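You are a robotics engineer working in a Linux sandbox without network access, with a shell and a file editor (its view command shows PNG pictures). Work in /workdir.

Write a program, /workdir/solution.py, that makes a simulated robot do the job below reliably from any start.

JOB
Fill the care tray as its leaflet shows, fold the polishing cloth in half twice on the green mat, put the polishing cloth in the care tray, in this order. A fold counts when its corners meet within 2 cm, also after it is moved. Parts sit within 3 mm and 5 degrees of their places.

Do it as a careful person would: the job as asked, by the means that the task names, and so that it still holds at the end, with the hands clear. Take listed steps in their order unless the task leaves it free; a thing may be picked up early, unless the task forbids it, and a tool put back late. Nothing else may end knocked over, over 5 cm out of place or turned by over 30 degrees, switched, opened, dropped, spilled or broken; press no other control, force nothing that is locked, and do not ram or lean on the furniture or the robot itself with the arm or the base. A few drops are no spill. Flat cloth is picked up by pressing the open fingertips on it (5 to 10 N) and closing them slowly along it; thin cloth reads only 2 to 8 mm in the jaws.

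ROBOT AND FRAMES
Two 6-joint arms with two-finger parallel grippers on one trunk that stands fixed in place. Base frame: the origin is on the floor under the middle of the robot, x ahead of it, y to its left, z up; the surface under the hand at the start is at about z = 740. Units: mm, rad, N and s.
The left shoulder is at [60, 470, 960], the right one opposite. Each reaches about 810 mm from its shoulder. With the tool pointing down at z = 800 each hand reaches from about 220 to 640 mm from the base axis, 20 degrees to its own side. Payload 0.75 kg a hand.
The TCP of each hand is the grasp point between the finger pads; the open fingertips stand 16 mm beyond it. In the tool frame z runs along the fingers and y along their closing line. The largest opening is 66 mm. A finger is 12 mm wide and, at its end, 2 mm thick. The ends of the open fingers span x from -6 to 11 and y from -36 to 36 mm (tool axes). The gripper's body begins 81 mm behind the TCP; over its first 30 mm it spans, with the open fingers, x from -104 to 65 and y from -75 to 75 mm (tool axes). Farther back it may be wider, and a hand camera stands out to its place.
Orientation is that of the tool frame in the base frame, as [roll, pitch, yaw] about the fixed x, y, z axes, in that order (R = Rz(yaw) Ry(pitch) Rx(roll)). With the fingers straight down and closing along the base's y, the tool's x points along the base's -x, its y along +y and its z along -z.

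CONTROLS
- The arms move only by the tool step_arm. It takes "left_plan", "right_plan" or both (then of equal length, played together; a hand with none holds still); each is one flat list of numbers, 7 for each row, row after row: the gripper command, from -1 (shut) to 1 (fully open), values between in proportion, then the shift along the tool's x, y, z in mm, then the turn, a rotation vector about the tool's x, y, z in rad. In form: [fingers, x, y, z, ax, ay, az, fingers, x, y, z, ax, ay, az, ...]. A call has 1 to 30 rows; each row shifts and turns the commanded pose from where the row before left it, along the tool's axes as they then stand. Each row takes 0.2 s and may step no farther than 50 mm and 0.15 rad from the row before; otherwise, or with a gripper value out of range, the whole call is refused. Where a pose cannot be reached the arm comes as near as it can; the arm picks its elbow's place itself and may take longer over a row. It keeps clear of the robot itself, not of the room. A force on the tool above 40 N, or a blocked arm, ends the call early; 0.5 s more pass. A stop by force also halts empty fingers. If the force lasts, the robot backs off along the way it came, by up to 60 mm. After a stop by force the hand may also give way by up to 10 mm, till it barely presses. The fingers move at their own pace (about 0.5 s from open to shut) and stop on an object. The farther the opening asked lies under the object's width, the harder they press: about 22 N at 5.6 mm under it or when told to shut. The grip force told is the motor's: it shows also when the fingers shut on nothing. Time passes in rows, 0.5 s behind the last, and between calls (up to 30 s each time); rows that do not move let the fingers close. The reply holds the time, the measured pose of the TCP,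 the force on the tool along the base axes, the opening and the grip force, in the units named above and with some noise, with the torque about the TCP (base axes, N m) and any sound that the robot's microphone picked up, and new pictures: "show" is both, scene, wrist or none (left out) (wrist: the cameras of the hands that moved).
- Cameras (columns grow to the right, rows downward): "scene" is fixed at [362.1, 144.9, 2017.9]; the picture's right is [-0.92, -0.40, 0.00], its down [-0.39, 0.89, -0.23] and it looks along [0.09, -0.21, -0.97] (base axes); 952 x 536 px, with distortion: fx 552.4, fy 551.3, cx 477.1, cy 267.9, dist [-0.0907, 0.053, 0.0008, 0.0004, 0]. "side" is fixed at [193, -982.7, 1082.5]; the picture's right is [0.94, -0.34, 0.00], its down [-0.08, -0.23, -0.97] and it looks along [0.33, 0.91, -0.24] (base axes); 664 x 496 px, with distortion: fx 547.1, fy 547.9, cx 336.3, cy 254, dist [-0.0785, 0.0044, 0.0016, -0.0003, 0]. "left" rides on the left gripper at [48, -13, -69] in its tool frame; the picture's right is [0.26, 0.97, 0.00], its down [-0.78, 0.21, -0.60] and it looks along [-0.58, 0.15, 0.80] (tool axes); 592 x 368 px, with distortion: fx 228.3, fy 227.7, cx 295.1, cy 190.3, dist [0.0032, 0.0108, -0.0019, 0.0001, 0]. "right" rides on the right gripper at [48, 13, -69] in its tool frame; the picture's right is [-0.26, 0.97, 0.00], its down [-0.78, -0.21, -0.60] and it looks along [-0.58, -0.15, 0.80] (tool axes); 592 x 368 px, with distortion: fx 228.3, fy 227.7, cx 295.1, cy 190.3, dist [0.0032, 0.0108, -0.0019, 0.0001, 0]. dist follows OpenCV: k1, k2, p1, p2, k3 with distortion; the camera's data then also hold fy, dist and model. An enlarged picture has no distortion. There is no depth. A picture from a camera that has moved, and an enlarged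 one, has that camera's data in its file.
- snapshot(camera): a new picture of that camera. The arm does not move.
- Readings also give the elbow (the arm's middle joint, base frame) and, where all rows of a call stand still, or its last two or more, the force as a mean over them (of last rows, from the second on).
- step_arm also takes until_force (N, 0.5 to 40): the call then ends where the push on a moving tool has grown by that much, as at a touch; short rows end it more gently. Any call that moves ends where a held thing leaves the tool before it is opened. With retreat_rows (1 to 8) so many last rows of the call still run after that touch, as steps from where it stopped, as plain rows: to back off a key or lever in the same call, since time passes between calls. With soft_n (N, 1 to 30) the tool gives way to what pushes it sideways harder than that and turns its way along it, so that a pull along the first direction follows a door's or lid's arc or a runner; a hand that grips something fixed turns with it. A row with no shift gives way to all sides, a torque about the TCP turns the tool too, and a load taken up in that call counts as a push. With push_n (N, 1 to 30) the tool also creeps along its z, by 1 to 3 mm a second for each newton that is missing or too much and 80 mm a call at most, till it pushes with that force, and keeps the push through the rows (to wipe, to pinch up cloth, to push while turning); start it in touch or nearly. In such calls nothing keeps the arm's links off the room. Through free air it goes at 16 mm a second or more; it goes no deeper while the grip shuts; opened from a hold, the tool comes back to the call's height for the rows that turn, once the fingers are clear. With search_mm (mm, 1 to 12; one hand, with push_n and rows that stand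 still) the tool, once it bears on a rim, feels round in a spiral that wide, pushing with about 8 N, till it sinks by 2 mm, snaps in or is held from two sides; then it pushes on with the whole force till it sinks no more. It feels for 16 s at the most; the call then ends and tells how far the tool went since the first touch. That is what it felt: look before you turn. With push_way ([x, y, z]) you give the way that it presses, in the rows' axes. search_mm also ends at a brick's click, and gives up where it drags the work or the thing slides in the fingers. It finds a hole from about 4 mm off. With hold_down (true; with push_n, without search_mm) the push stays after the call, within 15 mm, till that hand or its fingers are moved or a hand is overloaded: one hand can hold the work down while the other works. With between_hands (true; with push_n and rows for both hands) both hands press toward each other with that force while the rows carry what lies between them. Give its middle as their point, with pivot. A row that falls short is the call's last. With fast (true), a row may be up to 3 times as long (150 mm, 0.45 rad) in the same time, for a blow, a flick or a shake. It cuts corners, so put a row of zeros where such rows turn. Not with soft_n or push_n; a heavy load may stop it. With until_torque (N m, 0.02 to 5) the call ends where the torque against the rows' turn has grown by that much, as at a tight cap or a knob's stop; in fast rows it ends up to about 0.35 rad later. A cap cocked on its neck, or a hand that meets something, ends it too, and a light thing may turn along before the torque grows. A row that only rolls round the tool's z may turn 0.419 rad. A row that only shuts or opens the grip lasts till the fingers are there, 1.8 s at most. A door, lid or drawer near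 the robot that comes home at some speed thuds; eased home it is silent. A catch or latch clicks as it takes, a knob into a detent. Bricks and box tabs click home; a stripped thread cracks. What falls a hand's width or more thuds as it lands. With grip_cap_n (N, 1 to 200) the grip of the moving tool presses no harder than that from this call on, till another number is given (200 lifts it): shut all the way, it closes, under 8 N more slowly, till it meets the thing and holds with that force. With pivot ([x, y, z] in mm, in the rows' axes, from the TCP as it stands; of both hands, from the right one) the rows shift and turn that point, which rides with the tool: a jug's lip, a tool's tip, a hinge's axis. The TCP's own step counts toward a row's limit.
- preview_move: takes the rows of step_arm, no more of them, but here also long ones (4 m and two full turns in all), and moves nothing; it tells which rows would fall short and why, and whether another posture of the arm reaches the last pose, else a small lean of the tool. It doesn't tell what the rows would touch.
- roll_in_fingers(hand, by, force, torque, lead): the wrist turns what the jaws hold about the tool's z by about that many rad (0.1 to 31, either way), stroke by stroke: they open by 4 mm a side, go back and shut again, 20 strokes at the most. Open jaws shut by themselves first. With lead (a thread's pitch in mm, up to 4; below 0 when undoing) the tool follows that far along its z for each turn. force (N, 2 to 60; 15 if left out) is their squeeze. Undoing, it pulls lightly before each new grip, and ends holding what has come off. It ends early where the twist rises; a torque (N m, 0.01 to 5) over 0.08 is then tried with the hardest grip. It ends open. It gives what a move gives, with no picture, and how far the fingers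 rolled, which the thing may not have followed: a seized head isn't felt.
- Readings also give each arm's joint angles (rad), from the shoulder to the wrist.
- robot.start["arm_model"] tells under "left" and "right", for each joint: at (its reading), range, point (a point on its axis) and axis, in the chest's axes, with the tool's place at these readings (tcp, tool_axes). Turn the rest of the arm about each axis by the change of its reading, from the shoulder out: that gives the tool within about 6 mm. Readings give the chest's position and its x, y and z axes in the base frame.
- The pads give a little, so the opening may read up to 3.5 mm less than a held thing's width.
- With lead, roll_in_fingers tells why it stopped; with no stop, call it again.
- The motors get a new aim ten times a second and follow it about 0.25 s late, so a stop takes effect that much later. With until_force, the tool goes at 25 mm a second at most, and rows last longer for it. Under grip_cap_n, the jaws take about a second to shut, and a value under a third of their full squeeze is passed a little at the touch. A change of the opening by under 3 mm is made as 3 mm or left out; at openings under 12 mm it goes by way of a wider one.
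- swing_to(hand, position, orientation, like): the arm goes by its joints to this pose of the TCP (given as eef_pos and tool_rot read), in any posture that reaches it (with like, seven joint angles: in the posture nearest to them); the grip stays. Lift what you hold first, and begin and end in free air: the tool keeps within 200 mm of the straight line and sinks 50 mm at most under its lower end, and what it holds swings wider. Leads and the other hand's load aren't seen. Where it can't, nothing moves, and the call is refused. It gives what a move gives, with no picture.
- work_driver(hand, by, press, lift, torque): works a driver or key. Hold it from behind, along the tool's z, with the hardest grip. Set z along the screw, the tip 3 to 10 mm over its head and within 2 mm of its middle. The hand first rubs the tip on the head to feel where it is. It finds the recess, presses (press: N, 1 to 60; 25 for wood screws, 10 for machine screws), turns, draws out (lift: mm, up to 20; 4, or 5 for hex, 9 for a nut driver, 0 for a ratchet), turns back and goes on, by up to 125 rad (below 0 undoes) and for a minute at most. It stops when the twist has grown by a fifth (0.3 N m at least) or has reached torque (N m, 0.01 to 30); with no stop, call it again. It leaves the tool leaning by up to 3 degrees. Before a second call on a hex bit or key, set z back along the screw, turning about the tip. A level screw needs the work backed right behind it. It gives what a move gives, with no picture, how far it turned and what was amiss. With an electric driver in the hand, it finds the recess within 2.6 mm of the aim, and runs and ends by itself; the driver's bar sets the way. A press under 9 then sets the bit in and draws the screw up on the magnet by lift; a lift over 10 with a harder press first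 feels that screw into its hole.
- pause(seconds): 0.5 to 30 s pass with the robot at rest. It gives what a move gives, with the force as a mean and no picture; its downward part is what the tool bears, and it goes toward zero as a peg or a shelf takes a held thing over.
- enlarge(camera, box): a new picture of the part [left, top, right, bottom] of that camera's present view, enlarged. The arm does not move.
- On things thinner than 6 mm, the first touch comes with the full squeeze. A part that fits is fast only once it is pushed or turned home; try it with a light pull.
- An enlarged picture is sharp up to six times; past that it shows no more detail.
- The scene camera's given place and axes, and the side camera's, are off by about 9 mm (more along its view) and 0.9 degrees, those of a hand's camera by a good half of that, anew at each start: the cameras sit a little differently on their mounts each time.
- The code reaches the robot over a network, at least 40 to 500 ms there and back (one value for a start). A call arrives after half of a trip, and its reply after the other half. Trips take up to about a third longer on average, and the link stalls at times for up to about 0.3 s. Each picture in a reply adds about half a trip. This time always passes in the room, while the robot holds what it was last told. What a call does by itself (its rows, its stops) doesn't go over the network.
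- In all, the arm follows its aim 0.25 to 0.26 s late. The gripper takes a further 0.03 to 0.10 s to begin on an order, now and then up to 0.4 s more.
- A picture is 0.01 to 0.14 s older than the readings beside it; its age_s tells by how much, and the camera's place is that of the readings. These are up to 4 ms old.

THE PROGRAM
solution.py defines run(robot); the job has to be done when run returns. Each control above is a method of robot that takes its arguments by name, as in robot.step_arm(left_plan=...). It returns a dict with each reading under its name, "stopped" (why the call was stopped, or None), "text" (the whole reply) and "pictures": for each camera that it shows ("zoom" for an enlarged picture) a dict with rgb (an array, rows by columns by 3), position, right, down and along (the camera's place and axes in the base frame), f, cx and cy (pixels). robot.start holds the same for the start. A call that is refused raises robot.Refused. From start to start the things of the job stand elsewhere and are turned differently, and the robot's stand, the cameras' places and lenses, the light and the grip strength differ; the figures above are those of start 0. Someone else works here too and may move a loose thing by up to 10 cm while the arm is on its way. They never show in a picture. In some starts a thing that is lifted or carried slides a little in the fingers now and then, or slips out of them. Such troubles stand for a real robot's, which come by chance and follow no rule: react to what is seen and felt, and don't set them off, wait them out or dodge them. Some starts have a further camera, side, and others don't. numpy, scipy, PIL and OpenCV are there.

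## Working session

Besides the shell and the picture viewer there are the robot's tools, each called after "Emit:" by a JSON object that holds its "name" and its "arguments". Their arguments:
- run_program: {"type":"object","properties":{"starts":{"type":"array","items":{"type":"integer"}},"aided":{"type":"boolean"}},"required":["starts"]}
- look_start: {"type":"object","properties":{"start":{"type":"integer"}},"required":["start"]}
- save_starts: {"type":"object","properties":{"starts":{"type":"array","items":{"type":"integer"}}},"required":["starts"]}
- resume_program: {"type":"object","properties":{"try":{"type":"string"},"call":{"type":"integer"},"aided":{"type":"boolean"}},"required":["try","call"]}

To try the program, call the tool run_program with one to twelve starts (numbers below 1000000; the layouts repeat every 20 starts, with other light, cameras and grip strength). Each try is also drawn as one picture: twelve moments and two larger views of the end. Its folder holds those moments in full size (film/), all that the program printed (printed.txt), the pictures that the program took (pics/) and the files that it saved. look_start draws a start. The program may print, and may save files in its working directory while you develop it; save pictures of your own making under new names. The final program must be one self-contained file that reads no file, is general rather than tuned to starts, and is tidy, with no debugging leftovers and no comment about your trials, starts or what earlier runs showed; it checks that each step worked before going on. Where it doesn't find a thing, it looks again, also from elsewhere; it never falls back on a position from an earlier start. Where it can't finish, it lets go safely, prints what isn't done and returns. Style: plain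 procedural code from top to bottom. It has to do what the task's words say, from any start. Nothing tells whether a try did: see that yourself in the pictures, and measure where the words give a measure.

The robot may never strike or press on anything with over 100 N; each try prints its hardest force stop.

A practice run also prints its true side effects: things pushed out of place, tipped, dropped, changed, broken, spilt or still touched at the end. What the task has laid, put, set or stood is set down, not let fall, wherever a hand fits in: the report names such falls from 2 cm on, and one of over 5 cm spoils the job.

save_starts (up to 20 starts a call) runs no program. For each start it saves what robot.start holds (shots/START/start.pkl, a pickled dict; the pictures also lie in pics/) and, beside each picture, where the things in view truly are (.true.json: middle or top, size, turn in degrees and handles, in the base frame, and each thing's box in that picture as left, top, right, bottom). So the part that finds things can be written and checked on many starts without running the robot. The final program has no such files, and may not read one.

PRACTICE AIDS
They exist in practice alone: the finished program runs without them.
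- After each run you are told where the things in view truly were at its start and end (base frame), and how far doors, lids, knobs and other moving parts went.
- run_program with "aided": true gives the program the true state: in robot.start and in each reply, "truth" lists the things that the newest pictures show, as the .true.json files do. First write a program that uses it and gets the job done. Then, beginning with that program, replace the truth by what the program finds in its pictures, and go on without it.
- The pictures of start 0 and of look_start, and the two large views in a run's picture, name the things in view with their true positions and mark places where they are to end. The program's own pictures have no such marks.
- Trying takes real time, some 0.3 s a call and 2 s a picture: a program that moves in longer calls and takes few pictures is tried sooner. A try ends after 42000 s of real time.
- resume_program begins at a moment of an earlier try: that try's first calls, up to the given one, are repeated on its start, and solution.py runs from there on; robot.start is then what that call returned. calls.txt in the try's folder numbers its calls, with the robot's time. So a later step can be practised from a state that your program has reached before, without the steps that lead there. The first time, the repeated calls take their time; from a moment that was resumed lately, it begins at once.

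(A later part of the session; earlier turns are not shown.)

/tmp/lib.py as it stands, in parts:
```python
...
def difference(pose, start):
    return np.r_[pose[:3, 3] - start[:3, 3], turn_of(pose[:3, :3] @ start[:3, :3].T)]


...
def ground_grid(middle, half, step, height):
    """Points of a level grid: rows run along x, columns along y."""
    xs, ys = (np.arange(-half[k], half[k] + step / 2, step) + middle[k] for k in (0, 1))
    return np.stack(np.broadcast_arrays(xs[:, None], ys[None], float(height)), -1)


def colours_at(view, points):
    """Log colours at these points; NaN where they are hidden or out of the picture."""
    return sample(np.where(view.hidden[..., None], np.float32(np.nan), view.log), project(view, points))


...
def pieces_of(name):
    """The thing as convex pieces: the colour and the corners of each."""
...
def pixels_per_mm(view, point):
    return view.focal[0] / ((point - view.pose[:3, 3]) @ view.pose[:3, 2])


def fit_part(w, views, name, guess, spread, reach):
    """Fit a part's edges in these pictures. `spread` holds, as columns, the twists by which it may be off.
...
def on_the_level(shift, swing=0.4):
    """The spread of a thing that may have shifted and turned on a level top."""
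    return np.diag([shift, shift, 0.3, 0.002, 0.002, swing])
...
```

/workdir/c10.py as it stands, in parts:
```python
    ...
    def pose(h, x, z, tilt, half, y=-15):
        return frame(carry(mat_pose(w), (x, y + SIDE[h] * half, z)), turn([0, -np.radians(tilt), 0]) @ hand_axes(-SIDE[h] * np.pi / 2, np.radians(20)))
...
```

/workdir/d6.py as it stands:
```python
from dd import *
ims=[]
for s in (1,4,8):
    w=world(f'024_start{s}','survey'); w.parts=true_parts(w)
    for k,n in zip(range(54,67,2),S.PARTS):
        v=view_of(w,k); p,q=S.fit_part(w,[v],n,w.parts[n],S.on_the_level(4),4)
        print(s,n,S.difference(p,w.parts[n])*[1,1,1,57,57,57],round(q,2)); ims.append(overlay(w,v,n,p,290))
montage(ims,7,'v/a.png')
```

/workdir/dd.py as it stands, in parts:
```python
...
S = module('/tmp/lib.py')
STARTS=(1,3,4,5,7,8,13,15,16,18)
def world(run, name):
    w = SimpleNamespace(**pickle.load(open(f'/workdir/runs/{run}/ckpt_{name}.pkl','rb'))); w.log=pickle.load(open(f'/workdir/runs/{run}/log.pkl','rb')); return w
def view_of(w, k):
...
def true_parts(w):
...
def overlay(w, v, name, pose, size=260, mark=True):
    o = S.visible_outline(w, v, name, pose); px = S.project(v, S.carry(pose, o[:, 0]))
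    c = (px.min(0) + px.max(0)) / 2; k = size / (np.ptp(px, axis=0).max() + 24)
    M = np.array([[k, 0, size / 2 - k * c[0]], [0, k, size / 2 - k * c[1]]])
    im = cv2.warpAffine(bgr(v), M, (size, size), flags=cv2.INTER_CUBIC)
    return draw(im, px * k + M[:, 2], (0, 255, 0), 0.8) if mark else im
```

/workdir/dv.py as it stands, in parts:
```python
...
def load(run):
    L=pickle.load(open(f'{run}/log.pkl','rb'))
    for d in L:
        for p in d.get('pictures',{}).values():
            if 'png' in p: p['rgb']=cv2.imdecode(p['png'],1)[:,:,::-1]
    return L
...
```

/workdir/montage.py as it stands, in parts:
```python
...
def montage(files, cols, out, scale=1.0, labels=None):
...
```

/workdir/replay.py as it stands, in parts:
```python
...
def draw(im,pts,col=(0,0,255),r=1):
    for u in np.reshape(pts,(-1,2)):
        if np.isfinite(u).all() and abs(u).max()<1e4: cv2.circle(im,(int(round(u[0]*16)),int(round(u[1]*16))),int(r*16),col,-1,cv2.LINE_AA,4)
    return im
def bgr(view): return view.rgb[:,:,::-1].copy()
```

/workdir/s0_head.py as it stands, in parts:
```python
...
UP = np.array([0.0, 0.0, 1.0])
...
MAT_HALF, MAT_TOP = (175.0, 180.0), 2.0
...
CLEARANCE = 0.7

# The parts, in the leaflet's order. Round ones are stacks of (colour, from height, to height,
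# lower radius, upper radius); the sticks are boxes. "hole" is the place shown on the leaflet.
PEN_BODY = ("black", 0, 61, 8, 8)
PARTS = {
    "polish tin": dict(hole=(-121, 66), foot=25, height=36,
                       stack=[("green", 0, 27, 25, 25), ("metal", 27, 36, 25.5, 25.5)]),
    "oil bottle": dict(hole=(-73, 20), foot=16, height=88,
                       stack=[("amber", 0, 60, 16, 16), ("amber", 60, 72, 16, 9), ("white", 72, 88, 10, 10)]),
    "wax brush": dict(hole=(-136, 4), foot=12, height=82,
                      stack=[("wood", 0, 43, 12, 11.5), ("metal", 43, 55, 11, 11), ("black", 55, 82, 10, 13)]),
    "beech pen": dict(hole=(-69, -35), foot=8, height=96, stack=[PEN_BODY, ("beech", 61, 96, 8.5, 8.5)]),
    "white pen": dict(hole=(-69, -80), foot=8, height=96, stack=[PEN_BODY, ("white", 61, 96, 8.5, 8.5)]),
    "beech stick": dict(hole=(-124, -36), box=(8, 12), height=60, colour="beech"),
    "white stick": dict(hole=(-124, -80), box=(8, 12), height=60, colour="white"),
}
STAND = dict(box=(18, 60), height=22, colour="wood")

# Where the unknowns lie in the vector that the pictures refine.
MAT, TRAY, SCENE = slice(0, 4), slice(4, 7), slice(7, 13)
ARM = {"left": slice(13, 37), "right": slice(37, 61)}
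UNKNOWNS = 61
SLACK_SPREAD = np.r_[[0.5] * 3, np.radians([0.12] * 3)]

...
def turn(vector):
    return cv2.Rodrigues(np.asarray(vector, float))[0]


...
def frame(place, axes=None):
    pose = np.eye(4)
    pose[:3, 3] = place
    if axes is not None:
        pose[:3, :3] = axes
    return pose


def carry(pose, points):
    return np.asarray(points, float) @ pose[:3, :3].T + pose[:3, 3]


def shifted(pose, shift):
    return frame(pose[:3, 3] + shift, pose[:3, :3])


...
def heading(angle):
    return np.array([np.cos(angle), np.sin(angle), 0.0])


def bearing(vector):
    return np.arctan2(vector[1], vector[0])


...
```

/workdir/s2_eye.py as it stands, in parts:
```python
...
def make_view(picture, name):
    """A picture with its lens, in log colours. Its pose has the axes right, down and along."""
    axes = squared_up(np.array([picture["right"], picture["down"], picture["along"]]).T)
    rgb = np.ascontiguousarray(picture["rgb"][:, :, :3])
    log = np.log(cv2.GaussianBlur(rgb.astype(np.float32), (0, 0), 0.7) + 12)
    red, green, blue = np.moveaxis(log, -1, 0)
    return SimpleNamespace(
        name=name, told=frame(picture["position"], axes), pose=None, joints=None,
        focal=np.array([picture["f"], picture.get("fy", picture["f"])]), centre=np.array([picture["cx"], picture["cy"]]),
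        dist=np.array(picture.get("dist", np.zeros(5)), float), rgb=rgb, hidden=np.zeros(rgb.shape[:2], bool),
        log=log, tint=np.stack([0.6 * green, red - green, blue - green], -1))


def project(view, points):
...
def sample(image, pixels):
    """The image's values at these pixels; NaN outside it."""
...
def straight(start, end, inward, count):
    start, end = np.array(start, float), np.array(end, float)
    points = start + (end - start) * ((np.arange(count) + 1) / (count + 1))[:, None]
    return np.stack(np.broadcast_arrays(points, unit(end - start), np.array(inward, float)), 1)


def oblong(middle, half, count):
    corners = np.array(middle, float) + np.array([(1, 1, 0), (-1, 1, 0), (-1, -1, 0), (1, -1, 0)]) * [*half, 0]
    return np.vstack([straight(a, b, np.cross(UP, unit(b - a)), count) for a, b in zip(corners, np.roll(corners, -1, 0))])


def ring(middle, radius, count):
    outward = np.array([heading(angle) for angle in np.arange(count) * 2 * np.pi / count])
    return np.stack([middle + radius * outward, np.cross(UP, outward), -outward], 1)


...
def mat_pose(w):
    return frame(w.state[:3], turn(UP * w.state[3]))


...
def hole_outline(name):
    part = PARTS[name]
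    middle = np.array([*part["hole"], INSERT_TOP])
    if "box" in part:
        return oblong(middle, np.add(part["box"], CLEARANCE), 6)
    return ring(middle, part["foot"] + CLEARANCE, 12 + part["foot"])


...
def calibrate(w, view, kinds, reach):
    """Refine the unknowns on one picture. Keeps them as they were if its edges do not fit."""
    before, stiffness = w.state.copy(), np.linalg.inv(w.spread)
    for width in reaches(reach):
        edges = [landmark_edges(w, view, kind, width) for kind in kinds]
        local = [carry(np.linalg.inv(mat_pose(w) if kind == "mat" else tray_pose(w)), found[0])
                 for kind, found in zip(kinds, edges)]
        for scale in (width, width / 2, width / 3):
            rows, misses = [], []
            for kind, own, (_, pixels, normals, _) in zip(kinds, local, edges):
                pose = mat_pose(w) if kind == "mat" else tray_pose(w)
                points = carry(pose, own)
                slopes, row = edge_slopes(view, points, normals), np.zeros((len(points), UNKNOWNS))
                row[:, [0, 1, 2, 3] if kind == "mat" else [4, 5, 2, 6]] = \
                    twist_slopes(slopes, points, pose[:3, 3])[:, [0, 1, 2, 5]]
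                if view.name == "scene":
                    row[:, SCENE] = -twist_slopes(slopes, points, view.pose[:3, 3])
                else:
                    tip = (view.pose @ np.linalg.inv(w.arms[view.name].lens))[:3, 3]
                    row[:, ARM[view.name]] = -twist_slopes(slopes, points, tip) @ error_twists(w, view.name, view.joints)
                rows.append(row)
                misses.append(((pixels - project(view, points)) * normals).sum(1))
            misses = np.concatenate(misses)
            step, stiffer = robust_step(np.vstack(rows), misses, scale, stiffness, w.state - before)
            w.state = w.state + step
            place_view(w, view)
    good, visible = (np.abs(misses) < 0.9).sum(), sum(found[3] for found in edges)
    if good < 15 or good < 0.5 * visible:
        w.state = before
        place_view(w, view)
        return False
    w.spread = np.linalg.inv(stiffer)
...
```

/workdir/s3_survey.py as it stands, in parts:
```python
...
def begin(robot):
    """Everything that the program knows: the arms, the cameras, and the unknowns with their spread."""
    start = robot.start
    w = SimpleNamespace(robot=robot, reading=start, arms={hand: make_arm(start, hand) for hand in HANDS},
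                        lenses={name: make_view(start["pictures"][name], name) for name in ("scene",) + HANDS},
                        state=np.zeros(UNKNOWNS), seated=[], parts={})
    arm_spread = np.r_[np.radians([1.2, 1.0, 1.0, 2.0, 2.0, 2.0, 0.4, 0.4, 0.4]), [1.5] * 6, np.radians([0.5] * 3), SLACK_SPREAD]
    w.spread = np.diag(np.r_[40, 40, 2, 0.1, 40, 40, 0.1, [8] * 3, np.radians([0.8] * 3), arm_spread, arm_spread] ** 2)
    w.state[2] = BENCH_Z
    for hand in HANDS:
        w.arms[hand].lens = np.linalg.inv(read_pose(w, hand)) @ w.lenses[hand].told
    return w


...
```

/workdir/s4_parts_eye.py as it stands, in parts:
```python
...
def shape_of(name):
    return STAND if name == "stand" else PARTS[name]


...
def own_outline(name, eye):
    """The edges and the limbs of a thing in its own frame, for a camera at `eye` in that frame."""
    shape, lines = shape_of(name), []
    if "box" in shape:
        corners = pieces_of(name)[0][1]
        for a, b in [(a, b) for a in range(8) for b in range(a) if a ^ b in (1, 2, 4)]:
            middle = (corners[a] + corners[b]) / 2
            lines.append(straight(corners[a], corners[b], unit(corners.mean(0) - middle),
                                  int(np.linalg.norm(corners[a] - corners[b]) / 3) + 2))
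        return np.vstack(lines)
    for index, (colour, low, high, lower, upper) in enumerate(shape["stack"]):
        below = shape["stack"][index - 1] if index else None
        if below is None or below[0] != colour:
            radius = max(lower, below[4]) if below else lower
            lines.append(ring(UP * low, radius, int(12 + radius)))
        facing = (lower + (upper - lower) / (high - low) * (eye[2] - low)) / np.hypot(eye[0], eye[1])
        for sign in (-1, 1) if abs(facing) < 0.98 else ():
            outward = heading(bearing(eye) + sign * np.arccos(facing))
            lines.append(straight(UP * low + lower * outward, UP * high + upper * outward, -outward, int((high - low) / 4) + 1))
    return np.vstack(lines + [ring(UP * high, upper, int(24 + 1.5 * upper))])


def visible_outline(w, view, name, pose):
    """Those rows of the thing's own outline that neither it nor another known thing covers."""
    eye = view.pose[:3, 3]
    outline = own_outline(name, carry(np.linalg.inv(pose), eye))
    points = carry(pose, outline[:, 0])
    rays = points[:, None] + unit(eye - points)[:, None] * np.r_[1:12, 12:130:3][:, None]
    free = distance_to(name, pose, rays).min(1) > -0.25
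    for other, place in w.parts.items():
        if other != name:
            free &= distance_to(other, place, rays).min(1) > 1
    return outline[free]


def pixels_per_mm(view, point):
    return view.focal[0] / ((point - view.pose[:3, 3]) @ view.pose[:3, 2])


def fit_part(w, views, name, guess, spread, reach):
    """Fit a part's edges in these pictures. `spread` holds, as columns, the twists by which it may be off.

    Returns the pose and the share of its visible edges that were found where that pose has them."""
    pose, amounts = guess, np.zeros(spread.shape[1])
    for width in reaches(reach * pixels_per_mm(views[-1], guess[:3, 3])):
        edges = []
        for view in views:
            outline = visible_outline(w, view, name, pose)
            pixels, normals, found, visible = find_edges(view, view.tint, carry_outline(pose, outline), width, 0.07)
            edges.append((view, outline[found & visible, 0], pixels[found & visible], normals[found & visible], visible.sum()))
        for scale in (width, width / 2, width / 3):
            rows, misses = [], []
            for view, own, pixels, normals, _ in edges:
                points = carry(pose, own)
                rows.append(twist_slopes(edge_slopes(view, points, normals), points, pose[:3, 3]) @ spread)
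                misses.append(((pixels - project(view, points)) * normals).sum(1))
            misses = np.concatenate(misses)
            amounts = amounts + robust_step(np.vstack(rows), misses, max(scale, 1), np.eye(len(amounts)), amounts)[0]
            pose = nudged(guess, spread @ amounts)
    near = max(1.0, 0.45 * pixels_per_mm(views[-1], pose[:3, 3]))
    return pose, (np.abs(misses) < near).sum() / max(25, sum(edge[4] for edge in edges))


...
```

View /workdir/v/a.png

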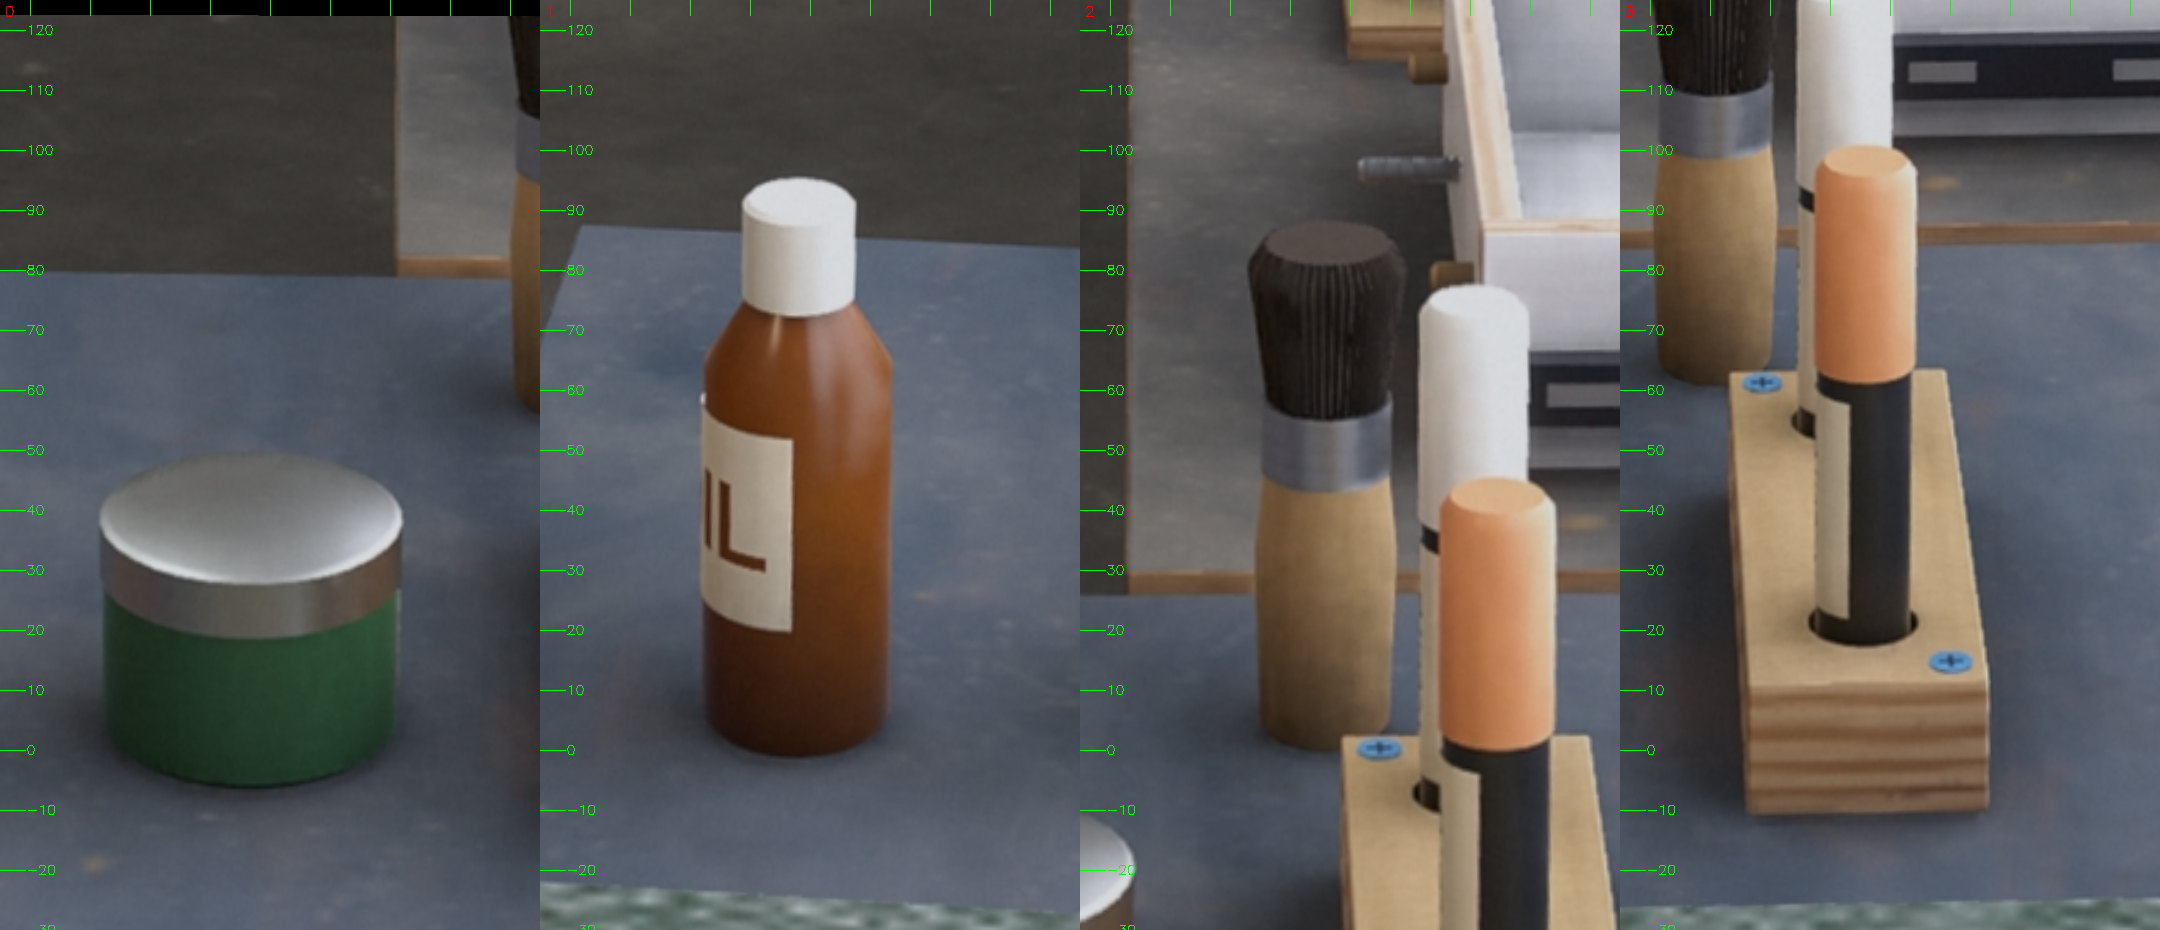

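View /workdir/v/b.png

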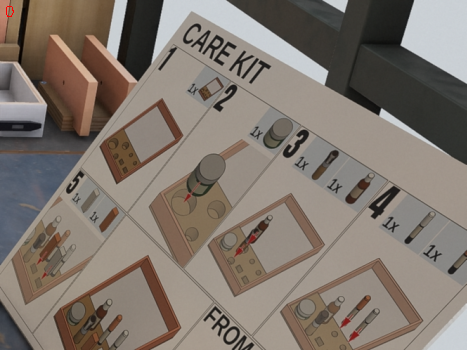

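```bash
cd /workdir && python3 - <<'E'
import re
s=open('s0_head.py').read()
a=s.index('# The parts, in the leaflet'); b=s.index('# Where the unknowns lie')
s=s[:a]+'''# The parts, in the leaflet's order. Round ones are stacks of (colour, from height, to height,
# lower radius, upper radius); the sticks are boxes. "hole" is the place shown on the leaflet,
# "width" what goes into that hole, and "grips" the heights at which the fingertips may hold.
PARTS = {
    "polish tin": dict(hole=(-121, 66), width=50, height=36, grips=(22,), stack=[
        ("green", 0, 26, 25, 25), ("grey", 26, 35, 25.5, 25.5), ("white", 35, 35.5, 25.5, 25)]),
    "wax brush": dict(hole=(-136, 4), width=24, height=82, grips=(26, 44), stack=[
        ("wood", 0, 30, 10.8, 12), ("wood", 30, 44, 12, 11), ("grey", 44, 56, 11, 11),
        ("black", 56, 76, 10, 13.3), ("black", 76, 82, 13.3, 10.5)]),
    "oil bottle": dict(hole=(-73, 20), width=32, height=88, grips=(36, 48), stack=[
        ("amber", 0, 3, 14.5, 16), ("amber", 3, 60, 16, 16), ("amber", 60, 72, 16, 9.5),
        ("white", 72, 87, 9.5, 9.5), ("white", 87, 88, 9.5, 8.5)]),
    "beech pen": dict(hole=(-69, -35), width=15.8, height=96, grips=(66,), stack=[
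        ("black", 0, 62, 7.9, 7.9), ("beech", 62, 93.5, 8.5, 8.5), ("beech", 93.5, 96, 8.5, 7)]),
    "white pen": dict(hole=(-69, -80), width=15.8, height=96, grips=(66,), stack=[
        ("black", 0, 62, 7.9, 7.9), ("white", 62, 93.5, 8.5, 8.5), ("white", 93.5, 96, 8.5, 7)]),
    "beech stick": dict(hole=(-124, -36), box=(8, 12), height=60, grips=(34, 45), colour="beech"),
    "white stick": dict(hole=(-124, -80), box=(8, 12), height=60, grips=(34, 45), colour="white"),
}
STAND = dict(box=(20, 60), height=22, colour="wood")

'''+s[b:]
open('s0_head.py','w').write(s)
s=open('s2_eye.py').read()
s=s.replace('return ring(middle, part["foot"] + CLEARANCE, 12 + part["foot"])','return ring(middle, part["width"] / 2 + CLEARANCE, 12 + round(part["width"] / 2))')
open('s2_eye.py','w').write(s)
E
sed -i "s/for k,n in zip(range(54,67,2),S.PARTS):/for k,n in zip(range(54,67,2),OLD):/" d6.py
cat >> dd.py <<'E'
OLD=['polish tin','oil bottle','wax brush','beech pen','white pen','beech stick','white stick']
E
cat > d8.py <<'E'
from dd import *
import collections
stats=collections.defaultdict(list)
def lab(c): return np.stack([c[...,1],c[...,0]-c[...,1],c[...,2]-c[...,1]],-1)
for s in STARTS:
    w=world(f'024_start{s}','survey'); w.parts=true_parts(w); Q=[]
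    for k,n in zip(range(54,67,2),OLD):
        v=view_of(w,k); w.parts[n],q=S.fit_part(w,[v],n,w.parts[n],S.on_the_level(4),4); Q.append(q)
    v=view_of(w,52); v1=view_of(w,51)
    sc=[S.fit_part(w,[v],n,w.parts[n],S.on_the_level(4),4) for n in OLD]
    print(s,np.round(Q,2),np.round([q for _,q in sc],2),np.round([np.linalg.norm((p-w.parts[n])[:3,3]) for n,(p,_) in zip(OLD,sc)],1))
    M=S.mat_pose(w); g=S.carry(M,S.ground_grid((30,300),(170,100),5,0)); bench=np.nanmedian(lab(S.colours_at(v,g)).reshape(-1,3),0)
    g2=S.carry(M,S.ground_grid((0,0),(100,100),5,2)); gm=S.carry(M,S.oblong((0,0,2),(170,175),50)[:,0])
    out=[bench]+[np.nanmedian(lab(S.colours_at(x,gg)).reshape(-1,3),0)-bench for x in (v,v1) for gg in (g2,gm)]
    print('   bench',*out, '|', np.array([np.nanmedian(lab(S.colours_at(view_of(w,k),g)).reshape(-1,3),0)[0] for k in range(54,67,2)]))
    stats['bench'].append(lab(S.colours_at(v,g)).reshape(-1,3)-bench); stats['cloth'].append(lab(S.colours_at(v,g2)).reshape(-1,3)-bench); stats['mat'].append(lab(S.colours_at(v,gm))-bench)
    items=[(np.linalg.norm(S.carry(p,c).mean(0)-v.pose[:3,3]),n,col,S.carry(p,c)) for n,p in w.parts.items() for col,c in S.pieces_of(n)]
    L=np.zeros(v.hidden.shape,np.uint8); names=['']
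    for d,n,col,c in sorted(items,key=lambda x:-x[0]):
        key=n.split()[-1]+' '+col
        if key not in names: names.append(key)
        cv2.fillConvexPoly(L,cv2.convexHull(S.project(v,c).round().astype(np.int32)),names.index(key))
    for i,key in enumerate(names[1:],1):
        m=cv2.erode((L==i).astype(np.uint8),np.ones((3,3)))>0; stats[key].append(lab(v.log[m])-bench)
for k,x in stats.items():
    x=np.vstack(x); print(f'{k:14s}',len(x),*np.nanpercentile(x,[10,50,90],axis=0).T)
E
python3 d8.py 2>/dev/null
```

```text
1 [0.4  0.53 0.61 0.55 0.34 0.76 0.78] [0.42 0.55 0.65 0.53 0.48 0.89 0.88] [1.2 1.  0.7 1.2 1.4 2.5 1.4]
   bench [4.78 0.01 0.06] [ 0.53  0.21 -0.99] [-0.07 -0.15 -0.2 ] [ 0.53  0.21 -0.99] [-0.1  -0.14 -0.19] | [4.61 4.53 4.66 4.52 4.71 4.61 4.59]
3 [0.38 0.47 0.7  0.6  0.27 0.68 0.77] [0.69 0.53 0.75 0.67 0.46 0.96 0.83] [0.4 0.7 0.5 0.5 0.6 0.8 1.5]
   bench [ 4.82 -0.07  0.12] [ 0.52  0.21 -0.99] [-0.08 -0.16 -0.2 ] [ 0.52  0.21 -1.  ] [-0.1  -0.16 -0.2 ] | [4.72 4.83 4.78 4.84 4.85 4.69 4.67]
4 [0.43 0.56 0.72 0.75 0.49 0.77 1.  ] [0.64 0.63 0.76 0.67 0.69 0.92 0.98] [1.7 2.2 1.3 1.1 0.9 1.5 2. ]
   bench [ 4.72 -0.07  0.13] [ 0.53  0.21 -1.  ] [-0.06 -0.16 -0.2 ] [ 0.53  0.21 -1.01] [-0.1  -0.16 -0.2 ] | [4.76 4.84 4.72 4.7  4.74 4.68 4.71]
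5 [0.35 0.58 0.72 0.79 0.38 0.85 0.84] [0.59 0.56 0.52 0.47 0.21 0.9  0.91] [2.3 3.6 1.3 1.1 2.2 2.2 2.9]
   bench [ 4.72 -0.08  0.16] [ 0.53  0.21 -1.01] [-0.09 -0.16 -0.2 ] [ 0.52  0.21 -1.  ] [-0.09 -0.16 -0.2 ] | [4.98 4.87 4.85 4.96 4.94 4.97 4.87]
7 [0.42 0.46 0.58 0.66 0.4  0.91 0.64] [0.7  0.55 0.84 0.69 0.64 0.97 0.83] [2.  1.5 2.7 2.4 1.4 2.  1.8]
   bench [ 4.87 -0.01  0.1 ] [ 0.48  0.19 -0.99] [-0.12 -0.16 -0.2 ] [ 0.4   0.21 -1.  ] [-0.23 -0.15 -0.2 ] | [4.95 4.99  nan 4.95 5.03 4.93 4.96]
8 [0.51 0.55 0.68 0.51 0.73 0.82 0.98] [0.69 0.69 0.74 0.75 0.76 0.89 0.95] [0.9 0.6 0.5 0.2 0.1 0.7 0.9]
   bench [ 4.71 -0.07  0.12] [ 0.52  0.22 -0.99] [-0.09 -0.15 -0.2 ] [ 0.54  0.21 -1.  ] [-0.09 -0.15 -0.2 ] | [4.75 4.86 4.78 4.76 4.79 4.81 4.83]
13 [0.38 0.45 0.61 0.2  0.19 0.62 0.97] [0.58 0.64 0.53 0.57 0.52 0.87 0.85] [1.8 3.4 2.2 2.2 2.1 2.7 1.9]
   bench [4.53 0.05 0.05] [ 0.55  0.21 -1.01] [-0.08 -0.16 -0.2 ] [ 0.55  0.21 -1.01] [-0.1  -0.16 -0.2 ] | [4.57 4.5  4.59 4.46 4.43 4.54 4.56]
15 [0.47 0.61 0.71 0.19 0.33 0.91 0.98] [0.76 0.71 0.82 0.72 0.61 0.93 0.9 ] [1.2 3.  3.  1.  2.7 3.5 2.3]
   bench [ 4.87 -0.07  0.16] [ 0.48  0.21 -1.  ] [-0.09 -0.16 -0.21] [ 0.44  0.22 -1.  ] [-0.18 -0.15 -0.21] | [4.72 4.82 4.73 4.88 4.74 4.75 4.76]
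16 [0.14 0.66 0.67 0.39 0.28 0.98 0.85] [0.72 0.63 0.69 0.73 0.64 0.78 0.9 ] [1.1 0.9 0.7 0.9 0.9 1.1 0.9]
   bench [ 4.82 -0.08  0.12] [ 0.54  0.21 -1.  ] [-0.05 -0.16 -0.2 ] [ 0.53  0.21 -1.  ] [-0.09 -0.16 -0.2 ] | [4.23 4.34 4.3  4.36 4.27 4.31 4.3 ]
18 [0.32 0.51 0.66 0.27 0.2  0.91 1.  ] [0.64 0.57 0.56 0.62 0.28 0.88 0.94] [1.7 1.1 1.5 1.3 1.4 1.7 1.7]
   bench [ 4.75 -0.03  0.08] [ 0.53  0.22 -1.01] [-0.08 -0.15 -0.21] [ 0.53  0.21 -1.01] [-0.1  -0.15 -0.2 ] | [4.72 4.81 4.71 4.68 4.72 4.79 4.76]
bench          28290 [-0.29  0.    0.28] [-0.03  0.    0.2 ] [-0.28  0.    0.02]
cloth          16810 [0.46 0.52 0.56] [0.19 0.21 0.22] [-1.02 -1.   -0.95]
mat            2000 [-0.2  -0.08  0.03] [-0.17 -0.16 -0.13] [-0.22 -0.2  -0.19]
bottle amber   17444 [-0.82 -0.51  0.19] [0.15 0.47 0.58] [-0.76 -0.4  -0.14]
brush wood     5310 [-0.63 -0.25  0.16] [0.19 0.25 0.3 ] [-0.44 -0.38 -0.25]
brush grey     1299 [-0.49 -0.34 -0.07] [-0.02  0.01  0.09] [-0.09  0.    0.03]
brush black    9031 [-1.26 -0.28 -0.17] [0.13 0.16 0.2 ] [-0.2  -0.15 -0.12]
stand wood     59115 [-0.37  0.4   0.5 ] [0.2  0.22 0.3 ] [-0.39 -0.36 -0.32]
bottle white   5852 [0.27 0.76 0.87] [0.02 0.07 0.14] [-0.19 -0.12 -0.09]
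pen black      9420 [-0.52  0.06  0.32] [0.14 0.19 0.24] [-0.37 -0.28 -0.22]
tin green      5355 [-0.76 -0.41  0.32] [-0.35 -0.2   0.1 ] [-0.37 -0.27 -0.16]
stick white    14484 [-0.03  0.52  0.84] [0.03 0.07 0.14] [-0.17 -0.12 -0.08]
tin grey       1014 [-0.53 -0.32  0.16] [-0.01  0.02  0.06] [-0.1  -0.05 -0.03]
tin white      28709 [0.27 0.61 0.84] [0.03 0.05 0.07] [-0.13 -0.1  -0.08]
pen beech      6678 [-0.12  0.38  0.61] [0.21 0.37 0.5 ] [-0.51 -0.4  -0.31]
pen white      6896 [0.28 0.71 0.86] [0.03 0.07 0.11] [-0.16 -0.13 -0.09]
stick beech    15397 [-0.4  -0.03  0.55] [0.27 0.4  0.48] [-0.47 -0.38 -0.29]
```

```bash
cd /workdir && cat > d6.py <<'E'
from dd import *
ims=[]
for s in (13,16,18):
    w=world(f'024_start{s}','survey'); w.parts=true_parts(w)
    for k,n in zip(range(54,63,2),OLD):
        v=view_of(w,k); p,q=S.fit_part(w,[v],n,w.parts[n],S.on_the_level(4),4)
        print(s,n,S.difference(p,w.parts[n])*[1,1,1,57,57,57],round(q,2),S.pixels_per_mm(v,p[:3,3])); ims.append(overlay(w,v,n,p,380))
montage(ims,5,'v/a.png')
E
python3 d6.py
```

```text
13 polish tin [ 1.89 -0.34  0.   -0.    0.   -6.25] 0.38 2.267267609233516
13 oil bottle [ 2.09 -0.93  0.19 -0.02  0.02  1.33] 0.45 1.9530330041205444
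13 wax brush [ 2.08  0.13 -0.02  0.08 -0.06 -0.46] 0.61 2.1620863682403746
13 beech pen [  1.24   0.16   0.03   0.04  -0.01 -18.68] 0.2 2.1693229058120957
13 white pen [ 1.81 -0.21  0.02 -0.01  0.01 20.98] 0.19 2.3291853638899775
16 polish tin [ 1.39 -0.38  0.02 -0.    0.01 14.9 ] 0.14 2.3519678391864014
16 oil bottle [-0.11 -0.41  0.06 -0.03 -0.    7.42] 0.66 2.3908762790279767
16 wax brush [ 0.08  0.07 -0.04  0.02 -0.06 10.41] 0.67 2.190744182803122
16 beech pen [ 0.81  0.01  0.03  0.02 -0.01 15.31] 0.39 2.1476068793091363
16 white pen [ 0.69 -0.28  0.03  0.01  0.   27.  ] 0.28 2.2996517550014333
18 polish tin [ 1.63  1.46 -0.01 -0.01 -0.01  6.06] 0.32 2.015493931360405
18 oil bottle [ 1.18  0.4   0.02 -0.05  0.01  2.46] 0.51 2.244995236444202
18 wax brush [ 1.4   0.47 -0.06  0.01 -0.08 -0.11] 0.66 2.1614098235362866
18 beech pen [ 0.68  0.91  0.02  0.02 -0.01 18.19] 0.27 2.1059148464712303
18 white pen [  1.28   0.52   0.03  -0.04   0.01 -18.87] 0.2 2.2683130300260794
```

View /workdir/v/a.png

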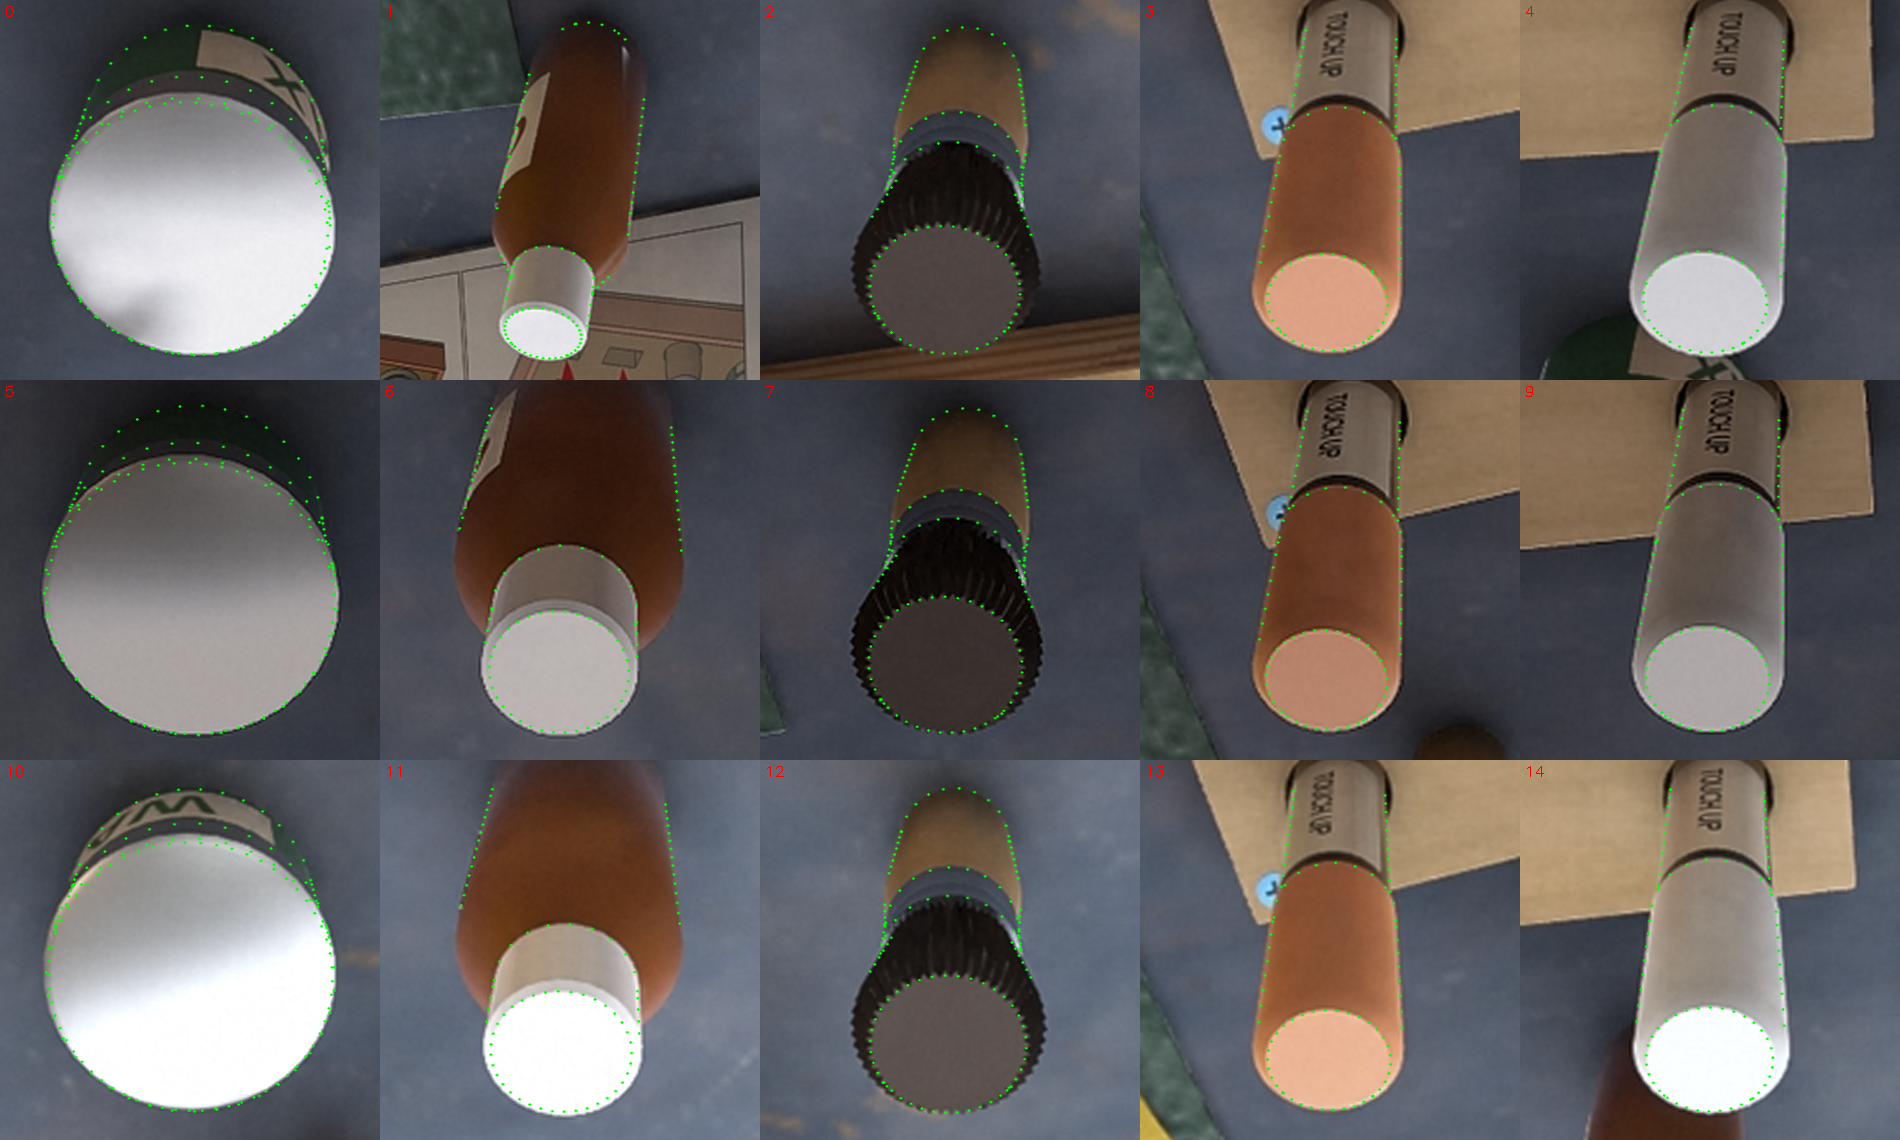

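```bash
cd /workdir && python3 - <<'E'
s=open('s4_parts_eye.py').read()
a=s.index('    for index, (colour, low, high, lower, upper) in enumerate'); b=s.index('def visible_outline')
s=s[:a]+'''    below, was_facing = None, eye[2] < 0
    for colour, low, high, lower, upper in shape["stack"] + [(None, shape["height"], None, 0, 0)]:
        rim = ring(UP * low, max(lower, below[1]) if below else lower, 16 + int(shape["width"]))
        if colour:
            limb = (lower + (upper - lower) / (high - low) * (eye[2] - low)) / np.hypot(eye[0], eye[1])
            facing = -rim[:, 2] @ heading(bearing(eye)) > limb
            for sign in (-1, 1) if abs(limb) < 0.98 else ():
                outward = heading(bearing(eye) + sign * np.arccos(limb))
                lines.append(straight(UP * low + lower * outward, UP * high + upper * outward, -outward, int((high - low) / 3)))
        else:
            facing = np.full(len(rim), eye[2] > low)
        lines.append(rim[(facing != was_facing) | facing & bool(colour and below and below[0] != colour)])
        below, was_facing = (colour, upper), facing
    return np.vstack(lines)


'''+s[b:]
s=s.replace('''    return view.focal[0] / ((point - view.pose[:3, 3]) @ view.pose[:3, 2])''','''    return view.focal[0] / np.maximum(20, (points - view.pose[:3, 3]) @ view.pose[:3, 2])''').replace('def pixels_per_mm(view, point):','def pixels_per_mm(view, points):')
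s=s.replace('''            rows, misses = [], []
            for view, own, pixels, normals, _ in edges:''','''            rows, misses, near = [], [], []
            for view, own, pixels, normals, _ in edges:''').replace('''                misses.append(((pixels - project(view, points)) * normals).sum(1))
''','''                misses.append(((pixels - project(view, points)) * normals).sum(1))
                near.append(0.6 + 0.4 * pixels_per_mm(view, points))
''').replace('''    near = max(1.0, 0.45 * pixels_per_mm(views[-1], pose[:3, 3]))
    return pose, (np.abs(misses) < near).sum()''','''    return pose, (np.abs(misses) < np.concatenate(near)).sum()''')
s+='''

def learn_cast(w, view):
    """Take the mat's margin as that camera's measure of colour."""
    margin = carry(mat_pose(w), oblong(UP * MAT_TOP, np.subtract(MAT_HALF, 8), 60)[:, 0])
    tints = sample(np.where(view.hidden[..., None], np.float32(np.nan), view.tint), project(view, margin))
    w.casts[view.name] = np.nanmedian(tints, axis=0)


def likeness(w, view, colour):
    """How much each pixel looks like that colour, from 0 to 1."""
    if colour not in view.likeness:
        middle, width = COLOURS[colour]
        away = (((view.tint - w.casts[view.name] - middle) / width) ** 2).sum(-1)
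        view.likeness[colour] = (np.exp(-away ** 2 / 40) * ~view.hidden).astype(np.float32)
    return view.likeness[colour]


def paint(view, name, pose):
    """Weights for each of the thing's colours, high on it and negative just around it, and their top left pixel."""
    pieces, level = pieces_of(name), carry(np.linalg.inv(pose), view.pose[:3, 3])[2]
    pieces.sort(key=lambda piece: -abs(piece[1][:, 2].mean() - level))
    hulls = [project(view, carry(pose, corners)) for _, corners in pieces]
    margin = int(4 * pixels_per_mm(view, pose[:3, 3])) + 1
    corner = np.vstack(hulls).min(0).astype(int) - margin
    labels = np.zeros((np.vstack(hulls).max(0).astype(int) + margin + 1 - corner)[::-1], np.uint8)
    colours = sorted({colour for colour, _ in pieces})
    for (colour, _), hull in zip(pieces, hulls):
        cv2.fillConvexPoly(labels, cv2.convexHull((hull - corner).round().astype(np.int32)), 1 + colours.index(colour))
    outside, weights, total = ndimage.distance_transform_edt(labels == 0) > margin / 4, {}, 1e-9
    for index, colour in enumerate(colours, 1):
        inside = labels == index
        if colour in COLOURS and inside.any():
            around, size = outside & (ndimage.distance_transform_edt(~inside) < margin), np.sqrt(inside.sum())
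            weights[colour] = inside / size - around * size / max(around.sum(), 2.5 * size * margin)
            total += size
    return {colour: (weight / total).astype(np.float32) for colour, weight in weights.items()}, corner


def point_under(view, pixel, height):
    """The point at that height which an enlarged picture shows at this pixel."""
    ray = view.pose[:3, :3] @ np.r_[(pixel - view.centre) / view.focal, 1]
    return view.pose[:3, 3] + ray * (height - view.pose[2, 3]) / ray[2]


def match_colours(w, view, name, pose, reach):
    """Slide the thing's colours over the picture, up to `reach` mm from this pose: the best score and pose."""
    weights, corner = paint(view, name, pose)
    reach, scores = int(reach * pixels_per_mm(view, pose[:3, 3])), 0
    for colour, weight in weights.items():
        window = cv2.warpAffine(likeness(w, view, colour), np.c_[np.eye(2), reach - corner],
                                tuple(int(size + 2 * reach) for size in weight.shape[::-1]))
        scores = scores + cv2.matchTemplate(window, weight, cv2.TM_CCORR)
    shift = np.array(np.unravel_index(scores.argmax(), scores.shape)[::-1]) - reach
    middle = carry(pose, UP * 0.6 * shape_of(name)["height"])
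    return scores.max(), shifted(pose, point_under(view, project(view, middle) + shift, middle[2]) - middle)


def standing(name, spot):
    return [frame(spot, turn(UP * yaw)) for yaw in np.radians(np.arange(0, 180, 15 if "box" in shape_of(name) else 180))]


def search(w, view, name, spots, reach, stances=standing):
    """The likeliest pose of the thing within `reach` of one of these spots, and a score of at most 1."""
    rough = [max((match_colours(w, view, name, pose, reach) for pose in stances(name, spot)), key=lambda found: found[0])
             for spot in spots]
    best = (0.0, None)
    for _, pose in sorted(rough, key=lambda found: -found[0])[:4]:
        pose = match_colours(w, view, name, pose, 10)[1]
        pose, edges = fit_part(w, [view], name, pose, on_the_level(3), 3)
        score = np.sqrt(max(0, match_colours(w, view, name, pose, 0)[0]) * edges)
        best = max(best, (score, pose), key=lambda found: found[0])
    return best
'''
open('s4_parts_eye.py','w').write(s)
s=open('s0_head.py').read()
s=s.replace('''
# Where the unknowns lie''','''
# Colours as (brightness, red over green, blue over green) in logs, against the mat, and their spread.
COLOURS = {
    "white": ((0.38, 0.24, 0.07), (0.2, 0.05, 0.06)), "beech": ((0.16, 0.56, -0.19), (0.26, 0.085, 0.08)),
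    "amber": ((-0.25, 0.64, -0.25), (0.2, 0.11, 0.18)), "wood": ((0.1, 0.4, -0.17), (0.26, 0.045, 0.06)),
    "black": ((-0.36, 0.32, 0.05), (0.25, 0.05, 0.06)), "green": ((-0.28, -0.11, -0.05), (0.18, 0.1, 0.07)),
}

# Where the unknowns lie''')
s=s.replace('("white", 35, 35.5, 25.5, 25)]','("white", 35, 35.1, 25.5, 25.5)]').replace('("black", 76, 82, 13.3, 10.5)]','("black", 76, 82, 13.3, 10.5)]')
open('s0_head.py','w').write(s)
s=open('s2_eye.py').read()
s=s.replace("log=log, tint=","log=log, likeness={}, tint=")
open('s2_eye.py','w').write(s)
s=open('s3_survey.py').read()
s=s.replace("seated=[], parts={})","seated=[], parts={}, casts={})")
open('s3_survey.py','w').write(s)
E
cat > d9.py <<'E'
from dd import *
import time
ims=[]
for s in STARTS:
    w=world(f'024_start{s}','survey'); P=true_parts(w); w.casts={}; w.parts={}
    S.learn_cast(w,view_of(w,51)); v=view_of(w,52); t=time.time()
    spots=S.carry(S.mat_pose(w),S.ground_grid((40,330),(220,165),110,0)).reshape(-1,3); out=[]; im=bgr(v)
    for n in ['stand']+list(S.PARTS):
        q,p=S.search(w,v,n,spots+S.UP*(4 if 'pen' in n else 0),70); e=np.linalg.norm((p-P[n])[:3,3])
        far=[x for x in spots if np.abs(x-P[n][:3,3])[:2].max()>100]; q2,p2=S.search(w,v,n,far,62)
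        out.append(f'{n[:3]+n[-3:]} {q:.2f}/{q2:.2f} {e:.0f}')
        draw(im,S.project(v,S.carry(p,S.visible_outline(w,v,n,p)[:,0])),(0,255,0),.8)
    print(s,' | '.join(out),round(time.time()-t,1)); ims.append(cv2.resize(im,None,fx=.6,fy=.6,interpolation=cv2.INTER_AREA))
montage(ims,3,'v/a.png')
E
python3 d9.py
```

```text
1 staand 0.71/0.56 3 | poltin 0.63/0.27 1 | waxush 0.77/0.32 1 | oiltle 0.65/0.28 1 | beepen 0.45/0.37 0 | whipen 0.38/0.34 1 | beeick 0.78/0.44 1 | whiick 0.66/0.54 1 4.0
3 staand 0.75/0.60 2 | poltin 0.83/0.28 1 | waxush 0.84/0.25 1 | oiltle 0.83/0.37 1 | beepen 0.44/0.24 0 | whipen 0.64/0.41 1 | beeick 0.86/0.27 1 | whiick 0.57/0.57 227 5.4
4 staand 0.76/0.51 2 | poltin 0.68/0.24 1 | waxush 0.78/0.25 2 | oiltle 0.87/0.29 2 | beepen 0.51/0.21 0 | whipen 0.61/0.59 0 | beeick 0.60/0.33 0 | whiick 0.94/0.57 1 4.3
5 staand 0.67/0.55 4 | poltin 0.72/0.22 2 | waxush 0.77/0.30 1 | oiltle 0.74/0.38 2 | beepen 0.56/0.31 1 | whipen 0.69/0.48 2 | beeick 0.82/0.31 2 | whiick 0.91/0.47 3 4.4
7 staand 0.73/0.45 2 | poltin 0.73/0.26 1 | waxush 0.70/0.28 2 | oiltle 0.69/0.25 0 | beepen 0.45/0.29 0 | whipen 0.55/0.31 0 | beeick 0.83/0.30 0 | whiick 0.76/0.53 0 4.3
8 staand 0.74/0.65 2 | poltin 0.76/0.28 1 | waxush 0.81/0.25 1 | oiltle 0.73/0.32 1 | beepen 0.51/0.29 0 | whipen 0.63/0.34 0 | beeick 0.87/0.30 1 | whiick 0.88/0.57 2 5.9
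13 staand 0.69/0.55 3 | poltin 0.75/0.23 1 | waxush 0.79/0.19 1 | oiltle 0.71/0.34 1 | beepen 0.58/0.37 1 | whipen 0.59/0.41 1 | beeick 0.85/0.35 2 | whiick 0.80/0.60 2 3.7
15 staand 0.68/0.45 1 | poltin 0.80/0.19 1 | waxush 0.87/0.28 3 | oiltle 0.79/0.37 3 | beepen 0.35/0.35 155 | whipen 0.64/0.31 3 | beeick 0.80/0.32 3 | whiick 0.91/0.51 3 3.8
16 staand 0.74/0.74 2 | poltin 0.81/0.27 1 | waxush 0.78/0.21 1 | oiltle 0.77/0.30 1 | beepen 0.48/0.30 0 | whipen 0.62/0.34 0 | beeick 0.82/0.34 1 | whiick 0.80/0.54 1 5.2
18 staand 0.61/0.50 3 | poltin 0.73/0.19 1 | waxush 0.83/0.17 1 | oiltle 0.77/0.28 1 | beepen 0.51/0.31 1 | whipen 0.58/0.32 1 | beeick 0.77/0.41 1 | whiick 0.81/0.60 1 3.7
```

```bash
cd /workdir && python3 - <<'E'
import pickle,glob,re
seen={}
for f in sorted(glob.glob('runs/*/log.pkl')):
    for n,kw,r in pickle.load(open(f,'rb')):
        if r.get('stopped'):
            k=re.sub(r'[\d.]+','#',r['stopped'])[:50]
            if k not in seen: seen[k]=1; print(f,n,list(kw),'\n  ',r['stopped'],'\n  ',r['text'][:330].replace('\n',' / '))
print([k for k in r])
print(r['text'])
E
```

```text
Traceback (most recent call last):
  File "<stdin>", line 4, in <module>
ValueError: too many values to unpack (expected 3)
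```

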